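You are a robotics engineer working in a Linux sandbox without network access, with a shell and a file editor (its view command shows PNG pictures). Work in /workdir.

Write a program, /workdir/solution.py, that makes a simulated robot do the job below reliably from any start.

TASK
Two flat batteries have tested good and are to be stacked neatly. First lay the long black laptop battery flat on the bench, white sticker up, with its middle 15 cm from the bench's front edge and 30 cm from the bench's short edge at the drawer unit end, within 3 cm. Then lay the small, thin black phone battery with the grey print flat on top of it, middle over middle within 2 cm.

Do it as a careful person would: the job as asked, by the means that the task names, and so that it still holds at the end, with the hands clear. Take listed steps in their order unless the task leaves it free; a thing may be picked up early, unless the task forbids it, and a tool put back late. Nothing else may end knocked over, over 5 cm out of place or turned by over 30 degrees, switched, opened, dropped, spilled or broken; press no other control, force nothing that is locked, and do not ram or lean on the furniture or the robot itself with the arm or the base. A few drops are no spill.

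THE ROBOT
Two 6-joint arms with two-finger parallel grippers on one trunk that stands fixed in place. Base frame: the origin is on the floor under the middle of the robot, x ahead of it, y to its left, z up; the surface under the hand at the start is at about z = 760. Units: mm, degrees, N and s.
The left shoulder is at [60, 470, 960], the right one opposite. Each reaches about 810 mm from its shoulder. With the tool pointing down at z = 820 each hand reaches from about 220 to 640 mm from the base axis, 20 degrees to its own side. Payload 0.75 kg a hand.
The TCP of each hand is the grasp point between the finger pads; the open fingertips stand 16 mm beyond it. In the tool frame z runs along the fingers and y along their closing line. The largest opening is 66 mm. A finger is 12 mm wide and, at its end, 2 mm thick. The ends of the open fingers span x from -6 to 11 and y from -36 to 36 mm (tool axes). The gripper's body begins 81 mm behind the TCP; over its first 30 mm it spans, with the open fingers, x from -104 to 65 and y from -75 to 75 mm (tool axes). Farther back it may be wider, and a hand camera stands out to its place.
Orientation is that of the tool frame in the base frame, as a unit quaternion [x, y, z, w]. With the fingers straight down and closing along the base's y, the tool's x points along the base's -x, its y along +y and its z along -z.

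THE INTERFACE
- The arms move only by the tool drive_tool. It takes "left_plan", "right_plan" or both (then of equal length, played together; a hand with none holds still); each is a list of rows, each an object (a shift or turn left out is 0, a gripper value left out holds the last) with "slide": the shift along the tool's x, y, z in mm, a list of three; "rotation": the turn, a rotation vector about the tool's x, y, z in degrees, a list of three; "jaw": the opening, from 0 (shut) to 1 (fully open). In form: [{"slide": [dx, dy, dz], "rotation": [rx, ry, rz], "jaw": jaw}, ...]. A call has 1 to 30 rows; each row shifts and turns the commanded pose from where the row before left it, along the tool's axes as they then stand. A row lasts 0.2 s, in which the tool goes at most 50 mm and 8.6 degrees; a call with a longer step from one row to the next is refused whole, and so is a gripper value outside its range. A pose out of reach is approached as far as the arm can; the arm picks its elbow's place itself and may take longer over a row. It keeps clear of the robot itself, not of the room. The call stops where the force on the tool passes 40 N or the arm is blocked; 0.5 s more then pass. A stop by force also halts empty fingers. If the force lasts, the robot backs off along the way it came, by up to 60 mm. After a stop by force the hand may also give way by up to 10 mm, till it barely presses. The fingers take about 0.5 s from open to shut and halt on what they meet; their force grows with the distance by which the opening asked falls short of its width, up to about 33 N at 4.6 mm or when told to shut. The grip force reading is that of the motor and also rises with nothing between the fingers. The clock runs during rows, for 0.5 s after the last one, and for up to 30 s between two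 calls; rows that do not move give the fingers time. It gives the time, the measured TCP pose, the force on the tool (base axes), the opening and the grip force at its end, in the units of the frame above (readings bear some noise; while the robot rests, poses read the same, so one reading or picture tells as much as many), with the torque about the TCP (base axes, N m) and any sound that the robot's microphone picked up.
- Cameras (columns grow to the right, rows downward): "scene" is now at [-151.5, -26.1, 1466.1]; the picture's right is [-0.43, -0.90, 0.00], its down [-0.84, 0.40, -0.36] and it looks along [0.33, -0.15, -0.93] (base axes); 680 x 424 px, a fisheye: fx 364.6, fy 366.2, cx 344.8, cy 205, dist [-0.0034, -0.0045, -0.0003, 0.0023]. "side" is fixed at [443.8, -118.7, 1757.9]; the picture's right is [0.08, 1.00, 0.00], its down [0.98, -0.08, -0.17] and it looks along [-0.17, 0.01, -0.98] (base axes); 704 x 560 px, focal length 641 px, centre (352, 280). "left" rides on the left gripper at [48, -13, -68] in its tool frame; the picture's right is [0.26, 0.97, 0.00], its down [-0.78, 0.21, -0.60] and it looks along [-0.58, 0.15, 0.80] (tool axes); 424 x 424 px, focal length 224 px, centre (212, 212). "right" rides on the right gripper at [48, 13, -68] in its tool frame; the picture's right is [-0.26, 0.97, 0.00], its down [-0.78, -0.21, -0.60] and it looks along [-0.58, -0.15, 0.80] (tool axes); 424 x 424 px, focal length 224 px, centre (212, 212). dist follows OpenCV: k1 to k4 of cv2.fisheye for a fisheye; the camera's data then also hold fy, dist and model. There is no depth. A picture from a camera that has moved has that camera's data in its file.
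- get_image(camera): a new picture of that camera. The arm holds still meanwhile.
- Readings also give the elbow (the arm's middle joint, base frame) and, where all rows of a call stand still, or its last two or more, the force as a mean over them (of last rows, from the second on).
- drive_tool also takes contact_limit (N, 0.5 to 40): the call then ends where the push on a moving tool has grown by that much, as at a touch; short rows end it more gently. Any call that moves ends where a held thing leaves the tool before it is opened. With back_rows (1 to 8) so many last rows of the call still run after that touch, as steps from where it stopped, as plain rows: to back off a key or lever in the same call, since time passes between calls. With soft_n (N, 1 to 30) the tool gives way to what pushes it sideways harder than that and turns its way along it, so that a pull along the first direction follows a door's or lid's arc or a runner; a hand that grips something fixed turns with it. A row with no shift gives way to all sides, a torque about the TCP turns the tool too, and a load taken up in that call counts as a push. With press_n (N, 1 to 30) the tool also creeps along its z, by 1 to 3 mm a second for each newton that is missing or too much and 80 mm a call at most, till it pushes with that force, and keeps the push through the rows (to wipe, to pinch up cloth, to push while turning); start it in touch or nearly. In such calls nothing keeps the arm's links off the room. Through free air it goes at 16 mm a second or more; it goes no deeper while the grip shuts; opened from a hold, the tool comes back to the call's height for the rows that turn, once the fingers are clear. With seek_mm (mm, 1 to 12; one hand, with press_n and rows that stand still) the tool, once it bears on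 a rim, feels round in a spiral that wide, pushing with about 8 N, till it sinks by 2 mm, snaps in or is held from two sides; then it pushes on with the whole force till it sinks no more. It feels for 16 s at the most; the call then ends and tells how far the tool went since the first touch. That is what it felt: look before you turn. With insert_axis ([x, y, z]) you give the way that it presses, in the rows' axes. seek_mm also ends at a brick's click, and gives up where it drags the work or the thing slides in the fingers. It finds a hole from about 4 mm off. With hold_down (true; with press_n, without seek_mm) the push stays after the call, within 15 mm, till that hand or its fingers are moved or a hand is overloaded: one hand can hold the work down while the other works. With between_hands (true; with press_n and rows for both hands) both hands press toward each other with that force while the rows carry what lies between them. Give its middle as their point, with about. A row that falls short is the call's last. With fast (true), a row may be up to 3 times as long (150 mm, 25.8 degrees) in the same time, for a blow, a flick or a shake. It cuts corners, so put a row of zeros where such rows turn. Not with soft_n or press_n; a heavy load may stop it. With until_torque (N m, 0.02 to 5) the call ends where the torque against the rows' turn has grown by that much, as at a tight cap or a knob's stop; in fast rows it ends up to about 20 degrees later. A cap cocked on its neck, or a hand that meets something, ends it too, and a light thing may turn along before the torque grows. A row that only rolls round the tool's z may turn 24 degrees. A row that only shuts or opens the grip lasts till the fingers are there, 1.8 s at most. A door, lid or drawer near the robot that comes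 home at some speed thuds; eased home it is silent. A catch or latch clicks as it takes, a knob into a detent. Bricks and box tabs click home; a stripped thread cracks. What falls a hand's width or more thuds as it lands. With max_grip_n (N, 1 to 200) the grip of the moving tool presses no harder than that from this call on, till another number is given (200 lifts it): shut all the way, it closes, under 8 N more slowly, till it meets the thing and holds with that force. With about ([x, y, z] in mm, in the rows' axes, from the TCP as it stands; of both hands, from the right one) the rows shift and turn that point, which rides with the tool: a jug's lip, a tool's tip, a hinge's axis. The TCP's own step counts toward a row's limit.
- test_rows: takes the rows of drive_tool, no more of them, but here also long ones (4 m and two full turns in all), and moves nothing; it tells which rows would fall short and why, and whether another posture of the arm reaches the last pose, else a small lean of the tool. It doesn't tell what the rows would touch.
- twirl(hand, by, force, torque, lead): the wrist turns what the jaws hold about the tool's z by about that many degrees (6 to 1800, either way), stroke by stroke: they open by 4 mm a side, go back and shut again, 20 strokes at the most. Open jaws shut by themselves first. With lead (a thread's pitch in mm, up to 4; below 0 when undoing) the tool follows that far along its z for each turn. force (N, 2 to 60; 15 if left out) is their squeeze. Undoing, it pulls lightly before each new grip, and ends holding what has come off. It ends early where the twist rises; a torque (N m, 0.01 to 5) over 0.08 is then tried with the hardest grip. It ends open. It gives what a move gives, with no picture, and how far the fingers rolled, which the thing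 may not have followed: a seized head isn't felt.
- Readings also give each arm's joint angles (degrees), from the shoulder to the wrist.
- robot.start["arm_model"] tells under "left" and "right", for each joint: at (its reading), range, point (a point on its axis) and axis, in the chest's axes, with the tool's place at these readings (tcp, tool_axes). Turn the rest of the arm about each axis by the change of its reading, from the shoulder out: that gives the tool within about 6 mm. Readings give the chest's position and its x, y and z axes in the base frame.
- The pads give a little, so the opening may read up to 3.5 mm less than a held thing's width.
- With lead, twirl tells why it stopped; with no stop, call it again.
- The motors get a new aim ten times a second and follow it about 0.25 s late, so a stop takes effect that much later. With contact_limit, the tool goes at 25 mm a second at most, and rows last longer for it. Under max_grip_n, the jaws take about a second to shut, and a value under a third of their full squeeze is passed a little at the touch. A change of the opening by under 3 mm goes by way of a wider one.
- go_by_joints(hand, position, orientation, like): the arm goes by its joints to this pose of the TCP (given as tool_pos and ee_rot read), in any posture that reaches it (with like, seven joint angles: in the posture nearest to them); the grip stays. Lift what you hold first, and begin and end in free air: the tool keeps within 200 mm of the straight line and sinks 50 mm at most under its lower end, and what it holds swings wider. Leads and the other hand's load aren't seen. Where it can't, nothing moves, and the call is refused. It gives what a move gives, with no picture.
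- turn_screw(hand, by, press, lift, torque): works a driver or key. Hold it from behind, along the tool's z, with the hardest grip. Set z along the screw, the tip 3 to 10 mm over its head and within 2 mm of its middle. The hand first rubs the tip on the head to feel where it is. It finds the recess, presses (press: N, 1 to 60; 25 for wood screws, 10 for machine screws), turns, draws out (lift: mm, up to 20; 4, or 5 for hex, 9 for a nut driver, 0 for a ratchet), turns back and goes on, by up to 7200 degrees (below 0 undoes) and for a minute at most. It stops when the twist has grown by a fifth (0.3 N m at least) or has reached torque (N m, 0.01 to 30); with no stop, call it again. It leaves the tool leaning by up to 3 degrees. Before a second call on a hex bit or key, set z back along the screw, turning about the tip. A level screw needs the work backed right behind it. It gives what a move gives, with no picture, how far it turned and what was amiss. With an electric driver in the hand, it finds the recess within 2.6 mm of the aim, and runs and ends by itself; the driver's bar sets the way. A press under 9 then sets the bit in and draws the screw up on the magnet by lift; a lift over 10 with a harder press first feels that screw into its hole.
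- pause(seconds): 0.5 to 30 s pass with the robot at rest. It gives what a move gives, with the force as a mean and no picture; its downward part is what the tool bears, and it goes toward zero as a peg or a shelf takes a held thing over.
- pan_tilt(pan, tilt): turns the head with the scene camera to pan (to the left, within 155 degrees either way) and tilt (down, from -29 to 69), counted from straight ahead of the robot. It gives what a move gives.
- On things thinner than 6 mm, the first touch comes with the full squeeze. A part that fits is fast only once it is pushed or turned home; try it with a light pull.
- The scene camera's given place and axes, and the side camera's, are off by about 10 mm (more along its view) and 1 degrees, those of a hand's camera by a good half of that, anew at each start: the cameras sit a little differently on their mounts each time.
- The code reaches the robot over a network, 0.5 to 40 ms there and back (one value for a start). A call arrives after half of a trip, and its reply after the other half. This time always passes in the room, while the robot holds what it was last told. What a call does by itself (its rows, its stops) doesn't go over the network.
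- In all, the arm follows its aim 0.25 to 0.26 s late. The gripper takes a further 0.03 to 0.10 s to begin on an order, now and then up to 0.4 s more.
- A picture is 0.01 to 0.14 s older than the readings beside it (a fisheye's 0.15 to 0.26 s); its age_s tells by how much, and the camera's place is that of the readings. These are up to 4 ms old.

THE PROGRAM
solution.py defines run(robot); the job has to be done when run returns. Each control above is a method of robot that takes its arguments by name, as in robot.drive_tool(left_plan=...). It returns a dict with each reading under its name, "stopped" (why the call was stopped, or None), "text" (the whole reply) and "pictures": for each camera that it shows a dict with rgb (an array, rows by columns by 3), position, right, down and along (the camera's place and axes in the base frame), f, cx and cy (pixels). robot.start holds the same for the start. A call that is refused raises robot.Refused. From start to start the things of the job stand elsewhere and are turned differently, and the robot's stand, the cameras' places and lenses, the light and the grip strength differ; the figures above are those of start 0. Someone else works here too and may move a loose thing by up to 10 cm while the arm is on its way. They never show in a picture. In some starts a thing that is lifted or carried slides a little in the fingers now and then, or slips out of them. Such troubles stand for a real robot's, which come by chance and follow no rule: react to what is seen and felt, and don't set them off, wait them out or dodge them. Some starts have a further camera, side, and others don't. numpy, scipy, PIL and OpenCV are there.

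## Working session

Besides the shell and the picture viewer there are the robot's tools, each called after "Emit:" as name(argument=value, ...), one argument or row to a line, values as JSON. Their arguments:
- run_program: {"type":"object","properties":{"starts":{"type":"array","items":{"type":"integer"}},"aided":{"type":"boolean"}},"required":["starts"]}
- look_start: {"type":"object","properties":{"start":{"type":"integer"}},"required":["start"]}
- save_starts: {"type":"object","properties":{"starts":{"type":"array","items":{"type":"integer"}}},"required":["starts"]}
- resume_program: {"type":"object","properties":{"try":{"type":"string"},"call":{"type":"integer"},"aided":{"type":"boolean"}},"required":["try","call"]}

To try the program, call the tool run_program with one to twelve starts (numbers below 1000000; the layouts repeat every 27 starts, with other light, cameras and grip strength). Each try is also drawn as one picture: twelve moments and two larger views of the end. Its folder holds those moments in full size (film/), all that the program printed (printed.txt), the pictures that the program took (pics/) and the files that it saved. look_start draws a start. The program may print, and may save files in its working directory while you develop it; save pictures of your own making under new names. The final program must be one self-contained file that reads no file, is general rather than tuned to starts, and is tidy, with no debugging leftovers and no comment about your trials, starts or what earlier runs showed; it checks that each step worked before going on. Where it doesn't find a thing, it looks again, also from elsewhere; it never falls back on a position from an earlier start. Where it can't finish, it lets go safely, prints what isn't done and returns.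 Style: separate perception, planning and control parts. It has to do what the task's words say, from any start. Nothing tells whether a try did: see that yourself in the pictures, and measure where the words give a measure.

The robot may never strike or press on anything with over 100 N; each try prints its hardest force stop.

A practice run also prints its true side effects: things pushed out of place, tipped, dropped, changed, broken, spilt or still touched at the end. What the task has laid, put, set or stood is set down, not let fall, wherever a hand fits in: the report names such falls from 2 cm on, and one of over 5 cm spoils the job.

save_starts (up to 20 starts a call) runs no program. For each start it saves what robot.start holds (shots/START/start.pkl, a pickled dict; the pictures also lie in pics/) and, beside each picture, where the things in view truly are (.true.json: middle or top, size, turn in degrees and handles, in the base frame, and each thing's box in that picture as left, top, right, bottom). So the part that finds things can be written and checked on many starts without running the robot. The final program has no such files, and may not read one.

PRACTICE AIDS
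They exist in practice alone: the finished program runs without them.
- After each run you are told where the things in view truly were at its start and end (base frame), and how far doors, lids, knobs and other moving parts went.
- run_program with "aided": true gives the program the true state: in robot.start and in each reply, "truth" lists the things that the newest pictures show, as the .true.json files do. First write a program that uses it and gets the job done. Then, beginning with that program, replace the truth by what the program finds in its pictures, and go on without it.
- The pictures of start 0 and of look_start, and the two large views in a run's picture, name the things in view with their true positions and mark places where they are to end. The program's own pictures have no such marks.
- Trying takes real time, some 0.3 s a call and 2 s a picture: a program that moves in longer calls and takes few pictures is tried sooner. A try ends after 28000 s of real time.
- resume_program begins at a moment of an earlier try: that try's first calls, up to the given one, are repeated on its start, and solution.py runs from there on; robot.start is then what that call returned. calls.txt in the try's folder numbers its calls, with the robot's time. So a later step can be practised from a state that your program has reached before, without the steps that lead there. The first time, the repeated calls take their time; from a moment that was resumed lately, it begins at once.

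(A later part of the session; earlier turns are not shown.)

Emit:
run_program(
  starts=[3001,3002,3003,3004,3005,3006,3007,3008,3010,3013,3014,3016],
  aided=false,
)

```text
start 3001: the program ran to its end; ended at 570 s after 380 calls; force stops 0; side effects: none; picture: runs/022_start3001/film.png
truly, at the start (base frame, mm): laptop battery middle [557.0, -171.0, 768.0], turned -135.0 degrees; bench end top [537.0, -99.0, 760.0], turned -135.0 degrees; phone battery middle [629.0, 99.0, 762.0], turned 76.0 degrees; print key middle [514.0, -429.0, 831.0], slid to -0.0 (shut 0.0, open 2.0); label printer middle [561.0, -436.0, 802.0], turned -135.0 degrees; red test probe middle [675.0, -201.0, 765.0], turned -138.0 degrees; black test probe middle [690.0, -223.0, 765.0], turned -138.0 degrees; second network plug middle [677.0, 16.0, 765.0], turned -135.0 degrees; blue patch lead middle [707.0, -38.0, 763.0]; computer power button middle [667.0, -434.0, 796.0], slid to -0.0 (shut 0.0, open 2.0); black test lead middle [752.0, -203.0, 774.0]; black banana plug middle [771.0, -144.0, 795.0], turned 149.0 degrees
truly, at the end (base frame, mm): laptop battery middle [522.0, -48.0, 768.0], turned -135.0 degrees; bench end top [537.0, -99.0, 760.0], turned -135.0 degrees; phone battery middle [524.0, -54.0, 778.0], turned 48.0 degrees; print key middle [514.0, -429.0, 831.0], slid to -0.0 (shut 0.0, open 2.0)
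truly, parts that move: print key slides from 0 (shut) to 2 (open) mm: -0 at the start, -0 to -0 on the way, -0 at the end; computer power button slides from 0 (shut) to 2 (open) mm: -0 at the start, -0 to -0 on the way, -0 at the end; meter dial turns from -60 (shut) to 60 (open) degrees: -60 at the start, -60 to -60 on the way, -60 at the end; top drawer slides from 0 (shut) to 400 (open) mm: 0 at the start, 0 to 0 on the way, 0 at the end; cable test key slides from 0 (shut) to 2 (open) mm: -0 at the start, -0 to -0 on the way, -0 at the end; second network plug latch slides from 0 (shut) to 1 (open) mm: -0 at the start, -0 to -0 on the way, -0 at the end; mouse main button slides from 0 (shut) to 1 (open) mm: -0 at the start, -0 to -0 on the way, -0 at the end; mouse wheel turns from 0 (shut) to 360 (open) degrees: 0 at the start, 0 to 0 on the way, 0 at the end
Setback: the laptop battery slipped out of the fingers.
Setback: the phone battery slipped out of the fingers.
Setback: the phone battery slipped out of the fingers.
Done: the laptop battery lies 152 mm from the front edge and 300 mm from the short edge, with the phone battery 5 mm off its middle.

start 3002: the program ran to its end; ended at 187 s after 126 calls; force stops 0; side effects: none; picture: runs/022_start3002/film.png
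truly, at the start (base frame, mm): laptop battery middle [500.0, -203.0, 768.0], turned -90.0 degrees; bench end top [400.0, -140.0, 760.0], turned -90.0 degrees; phone battery middle [316.0, 91.0, 762.0], turned -119.0 degrees; first network plug middle [417.0, 80.0, 765.0], turned -90.0 degrees; second network plug middle [417.0, 40.0, 765.0], turned -90.0 degrees; print key middle [617.0, -390.0, 831.0], slid to -0.0 (shut 0.0, open 2.0); blue memory bundle middle [506.0, 162.0, 785.0], turned -114.0 degrees; blue patch lead middle [477.0, 23.0, 763.0]; label printer middle [655.0, -362.0, 802.0], turned -90.0 degrees; green memory bundle middle [520.0, 185.0, 770.0], turned -126.0 degrees; clear memory tray middle [522.0, 183.0, 768.0], turned -126.0 degrees; cable test key middle [562.0, 156.0, 785.0], slid to -0.0 (shut 0.0, open 2.0); red test lead middle [587.0, 104.0, 788.0]; computer mouse middle [499.0, 272.0, 774.0], turned -102.0 degrees; meter dial middle [604.0, 38.0, 800.0], turned to -60.0 degrees (shut -60.0, open 60.0); mouse main button middle [492.0, 301.0, 779.0], slid to -0.0 (shut 0.0, open 1.0)
truly, at the end (base frame, mm): laptop battery middle [352.0, -115.0, 768.0], turned -91.0 degrees; bench end top [400.0, -140.0, 760.0], turned -90.0 degrees; phone battery middle [351.0, -114.0, 778.0], turned -91.0 degrees; monitor panel middle [746.0, 407.0, 950.0], turned to -0.0 degrees (shut 0.0, open 15.0); print key middle [617.0, -390.0, 831.0], slid to -0.0 (shut 0.0, open 2.0)
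truly, parts that move: print key slides from 0 (shut) to 2 (open) mm: -0 at the start, -0 to -0 on the way, -0 at the end; cable test key slides from 0 (shut) to 2 (open) mm: -0 at the start, -0 to -0 on the way, -0 at the end; meter dial turns from -60 (shut) to 60 (open) degrees: -60 at the start, -60 to -60 on the way, -60 at the end; mouse main button slides from 0 (shut) to 1 (open) mm: -0 at the start, -0 to -0 on the way, -0 at the end; computer power button slides from 0 (shut) to 2 (open) mm: -0 at the start, -0 to -0 on the way, -0 at the end; monitor panel turns from 0 (shut) to 15 (open) degrees: -0 at the start, -0 to -0 on the way, -0 at the end; second network plug latch slides from 0 (shut) to 1 (open) mm: -0 at the start, -0 to -0 on the way, -0 at the end; first network plug latch slides from 0 (shut) to 1 (open) mm: -0 at the start, -0 to -0 on the way, -0 at the end
Done: the laptop battery lies 148 mm from the front edge and 302 mm from the short edge, with the phone battery 3 mm off its middle.

start 3003: the program ran to its end; ended at 220 s after 155 calls; force stops 0; side effects: none; picture: runs/022_start3003/film.png
truly, at the start (base frame, mm): laptop battery middle [478.0, -204.0, 768.0], turned -90.0 degrees; bench end top [400.0, -140.0, 760.0], turned -90.0 degrees; phone battery middle [294.0, 72.0, 762.0], turned 113.0 degrees; first network plug middle [417.0, 80.0, 765.0], turned -90.0 degrees; second network plug middle [417.0, 40.0, 765.0], turned -90.0 degrees; print key middle [617.0, -390.0, 831.0], slid to -0.0 (shut 0.0, open 2.0); blue memory bundle middle [506.0, 161.0, 785.0], turned -114.0 degrees; blue patch lead middle [477.0, 23.0, 763.0]; green memory bundle middle [520.0, 185.0, 770.0], turned -126.0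 degrees; clear memory tray middle [522.0, 183.0, 768.0], turned -126.0 degrees; cable test key middle [562.0, 156.0, 785.0], slid to -0.0 (shut 0.0, open 2.0); label printer middle [655.0, -362.0, 802.0], turned -90.0 degrees; red test lead middle [588.0, 104.0, 788.0]; meter dial middle [604.0, 38.0, 800.0], turned to -60.0 degrees (shut -60.0, open 60.0); computer mouse middle [499.0, 272.0, 774.0], turned -102.0 degrees; cable tester middle [586.0, 163.0, 772.0], turned -136.0 degrees
truly, at the end (base frame, mm): laptop battery middle [354.0, -118.0, 768.0], turned -88.0 degrees; bench end top [400.0, -140.0, 760.0], turned -90.0 degrees; phone battery middle [354.0, -119.0, 778.0], turned 92.0 degrees; monitor panel middle [747.0, 407.0, 950.0], turned to -0.0 degrees (shut 0.0, open 15.0); print key middle [617.0, -390.0, 831.0], slid to -0.0 (shut 0.0, open 2.0)
truly, parts that move: print key slides from 0 (shut) to 2 (open) mm: -0 at the start, -0 to -0 on the way, -0 at the end; cable test key slides from 0 (shut) to 2 (open) mm: -0 at the start, -0 to -0 on the way, -0 at the end; meter dial turns from -60 (shut) to 60 (open) degrees: -60 at the start, -60 to -60 on the way, -60 at the end; computer power button slides from 0 (shut) to 2 (open) mm: -0 at the start, -0 to -0 on the way, -0 at the end; monitor panel turns from 0 (shut) to 15 (open) degrees: -0 at the start, -0 to -0 on the way, -0 at the end; mouse main button slides from 0 (shut) to 1 (open) mm: -0 at the start, -0 to -0 on the way, -0 at the end; second network plug latch slides from 0 (shut) to 1 (open) mm: -0 at the start, -0 to -0 on the way, -0 at the end; first network plug latch slides from 0 (shut) to 1 (open) mm: -0 at the start, -0 to -0 on the way, -0 at the end
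Setback: the laptop battery slipped out of the fingers.
Done: the laptop battery lies 150 mm from the front edge and 300 mm from the short edge, with the phone battery 1 mm off its middle.

start 3004: the program ran to its end; ended at 246 s after 152 calls; force stops 0; side effects: none; picture: runs/022_start3004/film.png
truly, at the start (base frame, mm): laptop battery middle [566.0, -184.0, 768.0], turned -135.0 degrees; bench end top [537.0, -99.0, 760.0], turned -135.0 degrees; phone battery middle [614.0, 123.0, 762.0], turned -30.0 degrees; print key middle [514.0, -429.0, 831.0], slid to -0.0 (shut 0.0, open 2.0); second network plug middle [677.0, 16.0, 765.0], turned -135.0 degrees
truly, at the end (base frame, mm): laptop battery middle [520.0, -48.0, 768.0], turned -133.0 degrees; bench end top [537.0, -99.0, 760.0], turned -135.0 degrees; phone battery middle [520.0, -53.0, 778.0], turned -42.0 degrees; print key middle [514.0, -429.0, 831.0], slid to -0.0 (shut 0.0, open 2.0)
truly, parts that move: print key slides from 0 (shut) to 2 (open) mm: -0 at the start, -0 to -0 on the way, -0 at the end; computer power button slides from 0 (shut) to 2 (open) mm: -0 at the start, -0 to -0 on the way, -0 at the end; meter dial turns from -60 (shut) to 60 (open) degrees: -60 at the start, -60 to -60 on the way, -60 at the end; top drawer slides from 0 (shut) to 400 (open) mm: 0 at the start, 0 to 0 on the way, 0 at the end; cable test key slides from 0 (shut) to 2 (open) mm: -0 at the start, -0 to -0 on the way, -0 at the end; mouse main button slides from 0 (shut) to 1 (open) mm: -0 at the start, -0 to -0 on the way, -0 at the end
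Setback: the laptop battery slipped out of the fingers.
Done: the laptop battery lies 153 mm from the front edge and 300 mm from the short edge, with the phone battery 4 mm off its middle.

start 3005: the program ran to its end; ended at 225 s after 151 calls; force stops 0; side effects: none; picture: runs/022_start3005/film.png
truly, at the start (base frame, mm): laptop battery middle [545.0, -194.0, 768.0], turned -135.0 degrees; bench end top [537.0, -99.0, 760.0], turned -135.0 degrees; phone battery middle [632.0, 132.0, 762.0], turned -4.0 degrees; print key middle [514.0, -429.0, 831.0], slid to -0.0 (shut 0.0, open 2.0); second network plug middle [677.0, 16.0, 765.0], turned -135.0 degrees; first network plug middle [705.0, 45.0, 765.0], turned -135.0 degrees; label printer middle [561.0, -436.0, 802.0], turned -135.0 degrees
truly, at the end (base frame, mm): laptop battery middle [518.0, -55.0, 768.0], turned -135.0 degrees; bench end top [537.0, -99.0, 760.0], turned -135.0 degrees; phone battery middle [518.0, -60.0, 778.0], turned -44.0 degrees; print key middle [514.0, -429.0, 831.0], slid to -0.0 (shut 0.0, open 2.0)
truly, parts that move: print key slides from 0 (shut) to 2 (open) mm: -0 at the start, -0 to -0 on the way, -0 at the end; computer power button slides from 0 (shut) to 2 (open) mm: -0 at the start, -0 to -0 on the way, -0 at the end; meter dial turns from -60 (shut) to 60 (open) degrees: -60 at the start, -60 to -60 on the way, -60 at the end; top drawer slides from 0 (shut) to 400 (open) mm: 0 at the start, 0 to 0 on the way, 0 at the end; cable test key slides from 0 (shut) to 2 (open) mm: -0 at the start, -0 to -0 on the way, -0 at the end; second network plug latch slides from 0 (shut) to 1 (open) mm: -0 at the start, -0 to -0 on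 the way, -0 at the end; mouse main button slides from 0 (shut) to 1 (open) mm: -0 at the start, -0 to -0 on the way, -0 at the end
Setback: the laptop battery was not where it had been seen.
Done: the laptop battery lies 155 mm from the front edge and 292 mm from the short edge, with the phone battery 5 mm off its middle.

start 3006: the program ran to its end; ended at 237 s after 157 calls; force stops 0; side effects: none; picture: runs/022_start3006/film.png
truly, at the start (base frame, mm): laptop battery middle [573.0, -201.0, 768.0], turned -135.0 degrees; bench end top [537.0, -99.0, 760.0], turned -135.0 degrees; phone battery middle [638.0, 113.0, 762.0], turned 166.0 degrees; print key middle [514.0, -429.0, 831.0], slid to -0.0 (shut 0.0, open 2.0); label printer middle [561.0, -436.0, 802.0], turned -135.0 degrees; second network plug middle [677.0, 16.0, 765.0], turned -135.0 degrees; red test probe middle [675.0, -201.0, 765.0], turned -138.0 degrees; black test probe middle [690.0, -223.0, 765.0], turned -138.0 degrees; first network plug middle [705.0, 45.0, 765.0], turned -135.0 degrees; blue patch lead middle [707.0, -38.0, 763.0]
truly, at the end (base frame, mm): laptop battery middle [513.0, -49.0, 768.0], turned -140.0 degrees; bench end top [537.0, -99.0, 760.0], turned -135.0 degrees; phone battery middle [514.0, -54.0, 778.0], turned 130.0 degrees; print key middle [514.0, -429.0, 831.0], slid to -0.0 (shut 0.0, open 2.0)
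truly, parts that move: print key slides from 0 (shut) to 2 (open) mm: -0 at the start, -0 to -0 on the way, -0 at the end; computer power button slides from 0 (shut) to 2 (open) mm: -0 at the start, -0 to -0 on the way, -0 at the end; meter dial turns from -60 (shut) to 60 (open) degrees: -60 at the start, -60 to -60 on the way, -60 at the end; top drawer slides from 0 (shut) to 400 (open) mm: 0 at the start, 0 to 0 on the way, 0 at the end; cable test key slides from 0 (shut) to 2 (open) mm: -0 at the start, -0 to -0 on the way, -0 at the end; second network plug latch slides from 0 (shut) to 1 (open) mm: -0 at the start, -0 to -0 on the way, -0 at the end; mouse main button slides from 0 (shut) to 1 (open) mm: -0 at the start, -0 to -0 on the way, -0 at the end; first network plug latch slides from 0 (shut) to 1 (open) mm: -0 at the start, -0 to -0 on the way, -0 at the end
Setback: the laptop battery slipped out of the fingers.
Done: the laptop battery lies 145 mm from the front edge and 298 mm from the short edge, with the phone battery 5 mm off its middle.

start 3007: the program ran to its end; ended at 186 s after 125 calls; force stops 0; side effects: none; picture: runs/022_start3007/film.png
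truly, at the start (base frame, mm): laptop battery middle [482.0, -198.0, 768.0], turned -90.0 degrees; bench end top [400.0, -140.0, 760.0], turned -90.0 degrees; phone battery middle [320.0, 55.0, 762.0], turned -11.0 degrees; second network plug middle [417.0, 40.0, 765.0], turned -90.0 degrees; first network plug middle [417.0, 80.0, 765.0], turned -90.0 degrees; blue patch lead middle [477.0, 23.0, 763.0]; blue memory bundle middle [506.0, 161.0, 785.0], turned -114.0 degrees; black banana plug middle [596.0, -7.0, 795.0], turned -166.0 degrees; green memory bundle middle [520.0, 185.0, 770.0], turned -126.0 degrees; meter dial middle [604.0, 38.0, 800.0], turned to -60.0 degrees (shut -60.0, open 60.0); cable test key middle [562.0, 156.0, 785.0], slid to -0.0 (shut 0.0, open 2.0); red test lead middle [588.0, 104.0, 788.0]; clear memory tray middle [522.0, 183.0, 768.0], turned -126.0 degrees; multimeter middle [602.0, 44.0, 778.0], turned -166.0 degrees; red test probe middle [569.0, -115.0, 765.0], turned -93.0 degrees; cable tester middle [586.0, 163.0, 772.0], turned -136.0 degrees
truly, at the end (base frame, mm): laptop battery middle [355.0, -126.0, 768.0], turned -89.0 degrees; bench end top [400.0, -140.0, 760.0], turned -90.0 degrees; phone battery middle [355.0, -127.0, 778.0], turned 91.0 degrees; monitor panel middle [747.0, 407.0, 950.0], turned to -0.0 degrees (shut 0.0, open 15.0)
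truly, parts that move: meter dial turns from -60 (shut) to 60 (open) degrees: -60 at the start, -60 to -60 on the way, -60 at the end; cable test key slides from 0 (shut) to 2 (open) mm: -0 at the start, -0 to -0 on the way, -0 at the end; print key slides from 0 (shut) to 2 (open) mm: -0 at the start, -0 to -0 on the way, -0 at the end; monitor panel turns from 0 (shut) to 15 (open) degrees: -0 at the start, -0 to -0 on the way, -0 at the end; computer power button slides from 0 (shut) to 2 (open) mm: -0 at the start, -0 to -0 on the way, -0 at the end; first network plug latch slides from 0 (shut) to 1 (open) mm: -0 at the start, -0 to -0 on the way, -0 at the end; second network plug latch slides from 0 (shut) to 1 (open) mm: -0 at the start, -0 to -0 on the way, -0 at the end
Done: the laptop battery lies 152 mm from the front edge and 292 mm from the short edge, with the phone battery 1 mm off its middle.

start 3008: the program ran to its end; ended at 568 s after 327 calls; force stops 0; side effects: none; picture: runs/022_start3008/film.png
truly, at the start (base frame, mm): laptop battery middle [485.0, -108.0, 768.0], turned -90.0 degrees; bench end top [400.0, -40.0, 760.0], turned -90.0 degrees; phone battery middle [289.0, 189.0, 762.0], turned 100.0 degrees; first network plug middle [417.0, 180.0, 765.0], turned -90.0 degrees; second network plug middle [417.0, 140.0, 765.0], turned -90.0 degrees; blue patch lead middle [477.0, 123.0, 763.0]; blue memory bundle middle [506.0, 261.0, 785.0], turned -114.0 degrees; green memory bundle middle [520.0, 285.0, 770.0], turned -126.0 degrees; cable test key middle [562.0, 256.0, 785.0], slid to -0.0 (shut 0.0, open 2.0); clear memory tray middle [523.0, 283.0, 768.0], turned -126.0 degrees; red test lead middle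 [588.0, 204.0, 788.0]; meter dial middle [604.0, 138.0, 800.0], turned to -60.0 degrees (shut -60.0, open 60.0); black banana plug middle [596.0, 93.0, 795.0], turned -166.0 degrees; multimeter middle [602.0, 144.0, 778.0], turned -166.0 degrees; print key middle [617.0, -290.0, 831.0], slid to -0.0 (shut 0.0, open 2.0); cable tester middle [586.0, 263.0, 772.0], turned -136.0 degrees
truly, at the end (base frame, mm): laptop battery middle [358.0, -17.0, 768.0], turned -92.0 degrees; bench end top [400.0, -40.0, 760.0], turned -90.0 degrees; phone battery middle [358.0, -17.0, 778.0], turned 88.0 degrees; monitor panel middle [747.0, 507.0, 950.0], turned to -0.0 degrees (shut 0.0, open 15.0)
truly, parts that move: cable test key slides from 0 (shut) to 2 (open) mm: -0 at the start, -0 to -0 on the way, -0 at the end; meter dial turns from -60 (shut) to 60 (open) degrees: -60 at the start, -60 to -60 on the way, -60 at the end; print key slides from 0 (shut) to 2 (open) mm: -0 at the start, -0 to -0 on the way, -0 at the end; monitor panel turns from 0 (shut) to 15 (open) degrees: -0 at the start, -0 to -0 on the way, -0 at the end; computer power button slides from 0 (shut) to 2 (open) mm: -0 at the start, -0 to -0 on the way, -0 at the end; mouse main button slides from 0 (shut) to 1 (open) mm: -0 at the start, -0 to -0 on the way, -0 at the end; mouse wheel turns from 0 (shut) to 360 (open) degrees: 0 at the start, 0 to 0 on the way, 0 at the end; first network plug latch slides from 0 (shut) to 1 (open) mm: -0 at the start, -0 to -0 on the way, -0 at the end
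Setback: the phone battery slipped out of the fingers.
Setback: the laptop battery was not where it had been seen.
Setback: the laptop battery and the bench's edges were not all seen.
Setback: the laptop battery slipped out of the fingers.
Setback: the laptop battery and the bench's edges were not all seen.
Done: the laptop battery lies 157 mm from the front edge and 298 mm from the short edge, with the phone battery 1 mm off its middle.

start 3010: the program ran to its end; ended at 189 s after 126 calls; force stops 0; side effects: none; picture: runs/022_start3010/film.png
truly, at the start (base frame, mm): laptop battery middle [561.0, -188.0, 768.0], turned -135.0 degrees; bench end top [537.0, -99.0, 760.0], turned -135.0 degrees; phone battery middle [618.0, 139.0, 762.0], turned -111.0 degrees; second network plug middle [677.0, 16.0, 765.0], turned -135.0 degrees; print key middle [514.0, -429.0, 831.0], slid to -0.0 (shut 0.0, open 2.0); first network plug middle [705.0, 45.0, 765.0], turned -135.0 degrees; blue patch lead middle [707.0, -38.0, 763.0]; label printer middle [561.0, -436.0, 802.0], turned -135.0 degrees; red test probe middle [675.0, -201.0, 765.0], turned -138.0 degrees
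truly, at the end (base frame, mm): laptop battery middle [521.0, -49.0, 768.0], turned -136.0 degrees; bench end top [537.0, -99.0, 760.0], turned -135.0 degrees; phone battery middle [524.0, -53.0, 778.0], turned -133.0 degrees; print key middle [514.0, -429.0, 831.0], slid to -0.0 (shut 0.0, open 2.0)
truly, parts that move: print key slides from 0 (shut) to 2 (open) mm: -0 at the start, -0 to -0 on the way, -0 at the end; computer power button slides from 0 (shut) to 2 (open) mm: -0 at the start, -0 to -0 on the way, -0 at the end; meter dial turns from -60 (shut) to 60 (open) degrees: -60 at the start, -60 to -60 on the way, -60 at the end; top drawer slides from 0 (shut) to 400 (open) mm: 0 at the start, 0 to 0 on the way, 0 at the end; cable test key slides from 0 (shut) to 2 (open) mm: -0 at the start, -0 to -0 on the way, -0 at the end; second network plug latch slides from 0 (shut) to 1 (open) mm: -0 at the start, -0 to -0 on the way, -0 at the end; mouse main button slides from 0 (shut) to 1 (open) mm: -0 at the start, -0 to -0 on the way, -0 at the end; mouse menu button slides from 0 (shut) to 1 (open) mm: -0 at the start, -0 to -0 on the way, -0 at the end
Done: the laptop battery lies 152 mm from the front edge and 300 mm from the short edge, with the phone battery 6 mm off its middle.

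start 3013: the program ran to its end; ended at 338 s after 218 calls; force stops 0; side effects: none; picture: runs/022_start3013/film.png
truly, at the start (base frame, mm): laptop battery middle [553.0, -192.0, 768.0], turned -135.0 degrees; bench end top [537.0, -99.0, 760.0], turned -135.0 degrees; phone battery middle [631.0, 165.0, 762.0], turned 59.0 degrees; print key middle [514.0, -429.0, 831.0], slid to -0.0 (shut 0.0, open 2.0); second network plug middle [677.0, 16.0, 765.0], turned -135.0 degrees
truly, at the end (base frame, mm): laptop battery middle [517.0, -43.0, 768.0], turned -138.0 degrees; bench end top [537.0, -99.0, 760.0], turned -135.0 degrees; phone battery middle [519.0, -52.0, 778.0], turned 44.0 degrees
truly, parts that move: print key slides from 0 (shut) to 2 (open) mm: -0 at the start, -0 to -0 on the way, -0 at the end; computer power button slides from 0 (shut) to 2 (open) mm: -0 at the start, -0 to -0 on the way, -0 at the end; meter dial turns from -60 (shut) to 60 (open) degrees: -60 at the start, -60 to -60 on the way, -60 at the end; top drawer slides from 0 (shut) to 400 (open) mm: 0 at the start, 0 to 0 on the way, 0 at the end; cable test key slides from 0 (shut) to 2 (open) mm: -0 at the start, -0 to -0 on the way, -0 at the end; second network plug latch slides from 0 (shut) to 1 (open) mm: -0 at the start, -0 to -0 on the way, -0 at the end; mouse main button slides from 0 (shut) to 1 (open) mm: -0 at the start, -0 to -0 on the way, -0 at the end; mouse wheel turns from 0 (shut) to 360 (open) degrees: 0 at the start, 0 to 0 on the way, 0 at the end
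Setback: the laptop battery slipped out of the fingers.
Setback: the laptop battery slipped out of the fingers.
Setback: the laptop battery slipped out of the fingers.
Done: the laptop battery lies 145 mm from the front edge and 302 mm from the short edge, with the phone battery 9 mm off its middle.

start 3014: the program ran to its end; ended at 202 s after 127 calls; force stops 0; side effects: none; picture: runs/022_start3014/film.png
truly, at the start (base frame, mm): laptop battery middle [556.0, -197.0, 768.0], turned -135.0 degrees; bench end top [537.0, -99.0, 760.0], turned -135.0 degrees; phone battery middle [609.0, 124.0, 762.0], turned -158.0 degrees; print key middle [514.0, -429.0, 831.0], slid to -0.0 (shut 0.0, open 2.0); second network plug middle [677.0, 16.0, 765.0], turned -135.0 degrees; label printer middle [561.0, -436.0, 802.0], turned -135.0 degrees; first network plug middle [705.0, 45.0, 765.0], turned -135.0 degrees
truly, at the end (base frame, mm): laptop battery middle [511.0, -48.0, 768.0], turned -137.0 degrees; bench end top [537.0, -99.0, 760.0], turned -135.0 degrees; phone battery middle [510.0, -50.0, 778.0], turned 134.0 degrees; print key middle [514.0, -429.0, 831.0], slid to -0.0 (shut 0.0, open 2.0)
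truly, parts that move: print key slides from 0 (shut) to 2 (open) mm: -0 at the start, -0 to -0 on the way, -0 at the end; computer power button slides from 0 (shut) to 2 (open) mm: -0 at the start, -0 to -0 on the way, -0 at the end; meter dial turns from -60 (shut) to 60 (open) degrees: -60 at the start, -60 to -60 on the way, -60 at the end; top drawer slides from 0 (shut) to 400 (open) mm: 0 at the start, 0 to 0 on the way, 0 at the end; cable test key slides from 0 (shut) to 2 (open) mm: -0 at the start, -0 to -0 on the way, -0 at the end; second network plug latch slides from 0 (shut) to 1 (open) mm: -0 at the start, -0 to -0 on the way, -0 at the end; first network plug latch slides from 0 (shut) to 1 (open) mm: -0 at the start, -0 to -0 on the way, -0 at the end; mouse main button slides from 0 (shut) to 1 (open) mm: -0 at the start, -0 to -0 on the way, -0 at the end
Done: the laptop battery lies 142 mm from the front edge and 295 mm from the short edge, with the phone battery 2 mm off its middle.

start 3016: the program ran to its end; ended at 201 s after 128 calls; force stops 0; side effects: none; picture: runs/022_start3016/film.png
truly, at the start (base frame, mm): laptop battery middle [553.0, -181.0, 768.0], turned -135.0 degrees; bench end top [537.0, -99.0, 760.0], turned -135.0 degrees; phone battery middle [637.0, 114.0, 762.0], turned 28.0 degrees; print key middle [514.0, -429.0, 831.0], slid to -0.0 (shut 0.0, open 2.0); red test probe middle [675.0, -201.0, 765.0], turned -138.0 degrees; label printer middle [561.0, -436.0, 802.0], turned -135.0 degrees; black test probe middle [690.0, -223.0, 765.0], turned -138.0 degrees; second network plug middle [677.0, 16.0, 765.0], turned -135.0 degrees; blue patch lead middle [707.0, -38.0, 763.0];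 black test lead middle [752.0, -203.0, 774.0]; black banana plug middle [771.0, -143.0, 795.0], turned 149.0 degrees; first network plug middle [705.0, 45.0, 765.0], turned -135.0 degrees; red banana plug middle [801.0, -162.0, 795.0], turned 149.0 degrees
truly, at the end (base frame, mm): laptop battery middle [522.0, -50.0, 768.0], turned -134.0 degrees; bench end top [537.0, -99.0, 760.0], turned -135.0 degrees; phone battery middle [521.0, -53.0, 778.0], turned 47.0 degrees; print key middle [514.0, -429.0, 831.0], slid to -0.0 (shut 0.0, open 2.0)
truly, parts that move: print key slides from 0 (shut) to 2 (open) mm: -0 at the start, -0 to -0 on the way, -0 at the end; computer power button slides from 0 (shut) to 2 (open) mm: -0 at the start, -0 to -0 on the way, -0 at the end; meter dial turns from -60 (shut) to 60 (open) degrees: -60 at the start, -60 to -60 on the way, -60 at the end; top drawer slides from 0 (shut) to 400 (open) mm: 0 at the start, 0 to 0 on the way, 0 at the end; cable test key slides from 0 (shut) to 2 (open) mm: -0 at the start, -0 to -0 on the way, -0 at the end; mouse main button slides from 0 (shut) to 1 (open) mm: -0 at the start, -0 to -0 on the way, -0 at the end; mouse wheel turns from 0 (shut) to 360 (open) degrees: 0 at the start, 0 to 0 on the way, 0 at the end; mouse menu button slides from 0 (shut) to 1 (open) mm: -0 at the start, -0 to -0 on the way, -0 at the end
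Done: the laptop battery lies 152 mm from the front edge and 300 mm from the short edge, with the phone battery 3 mm off its middle.
```

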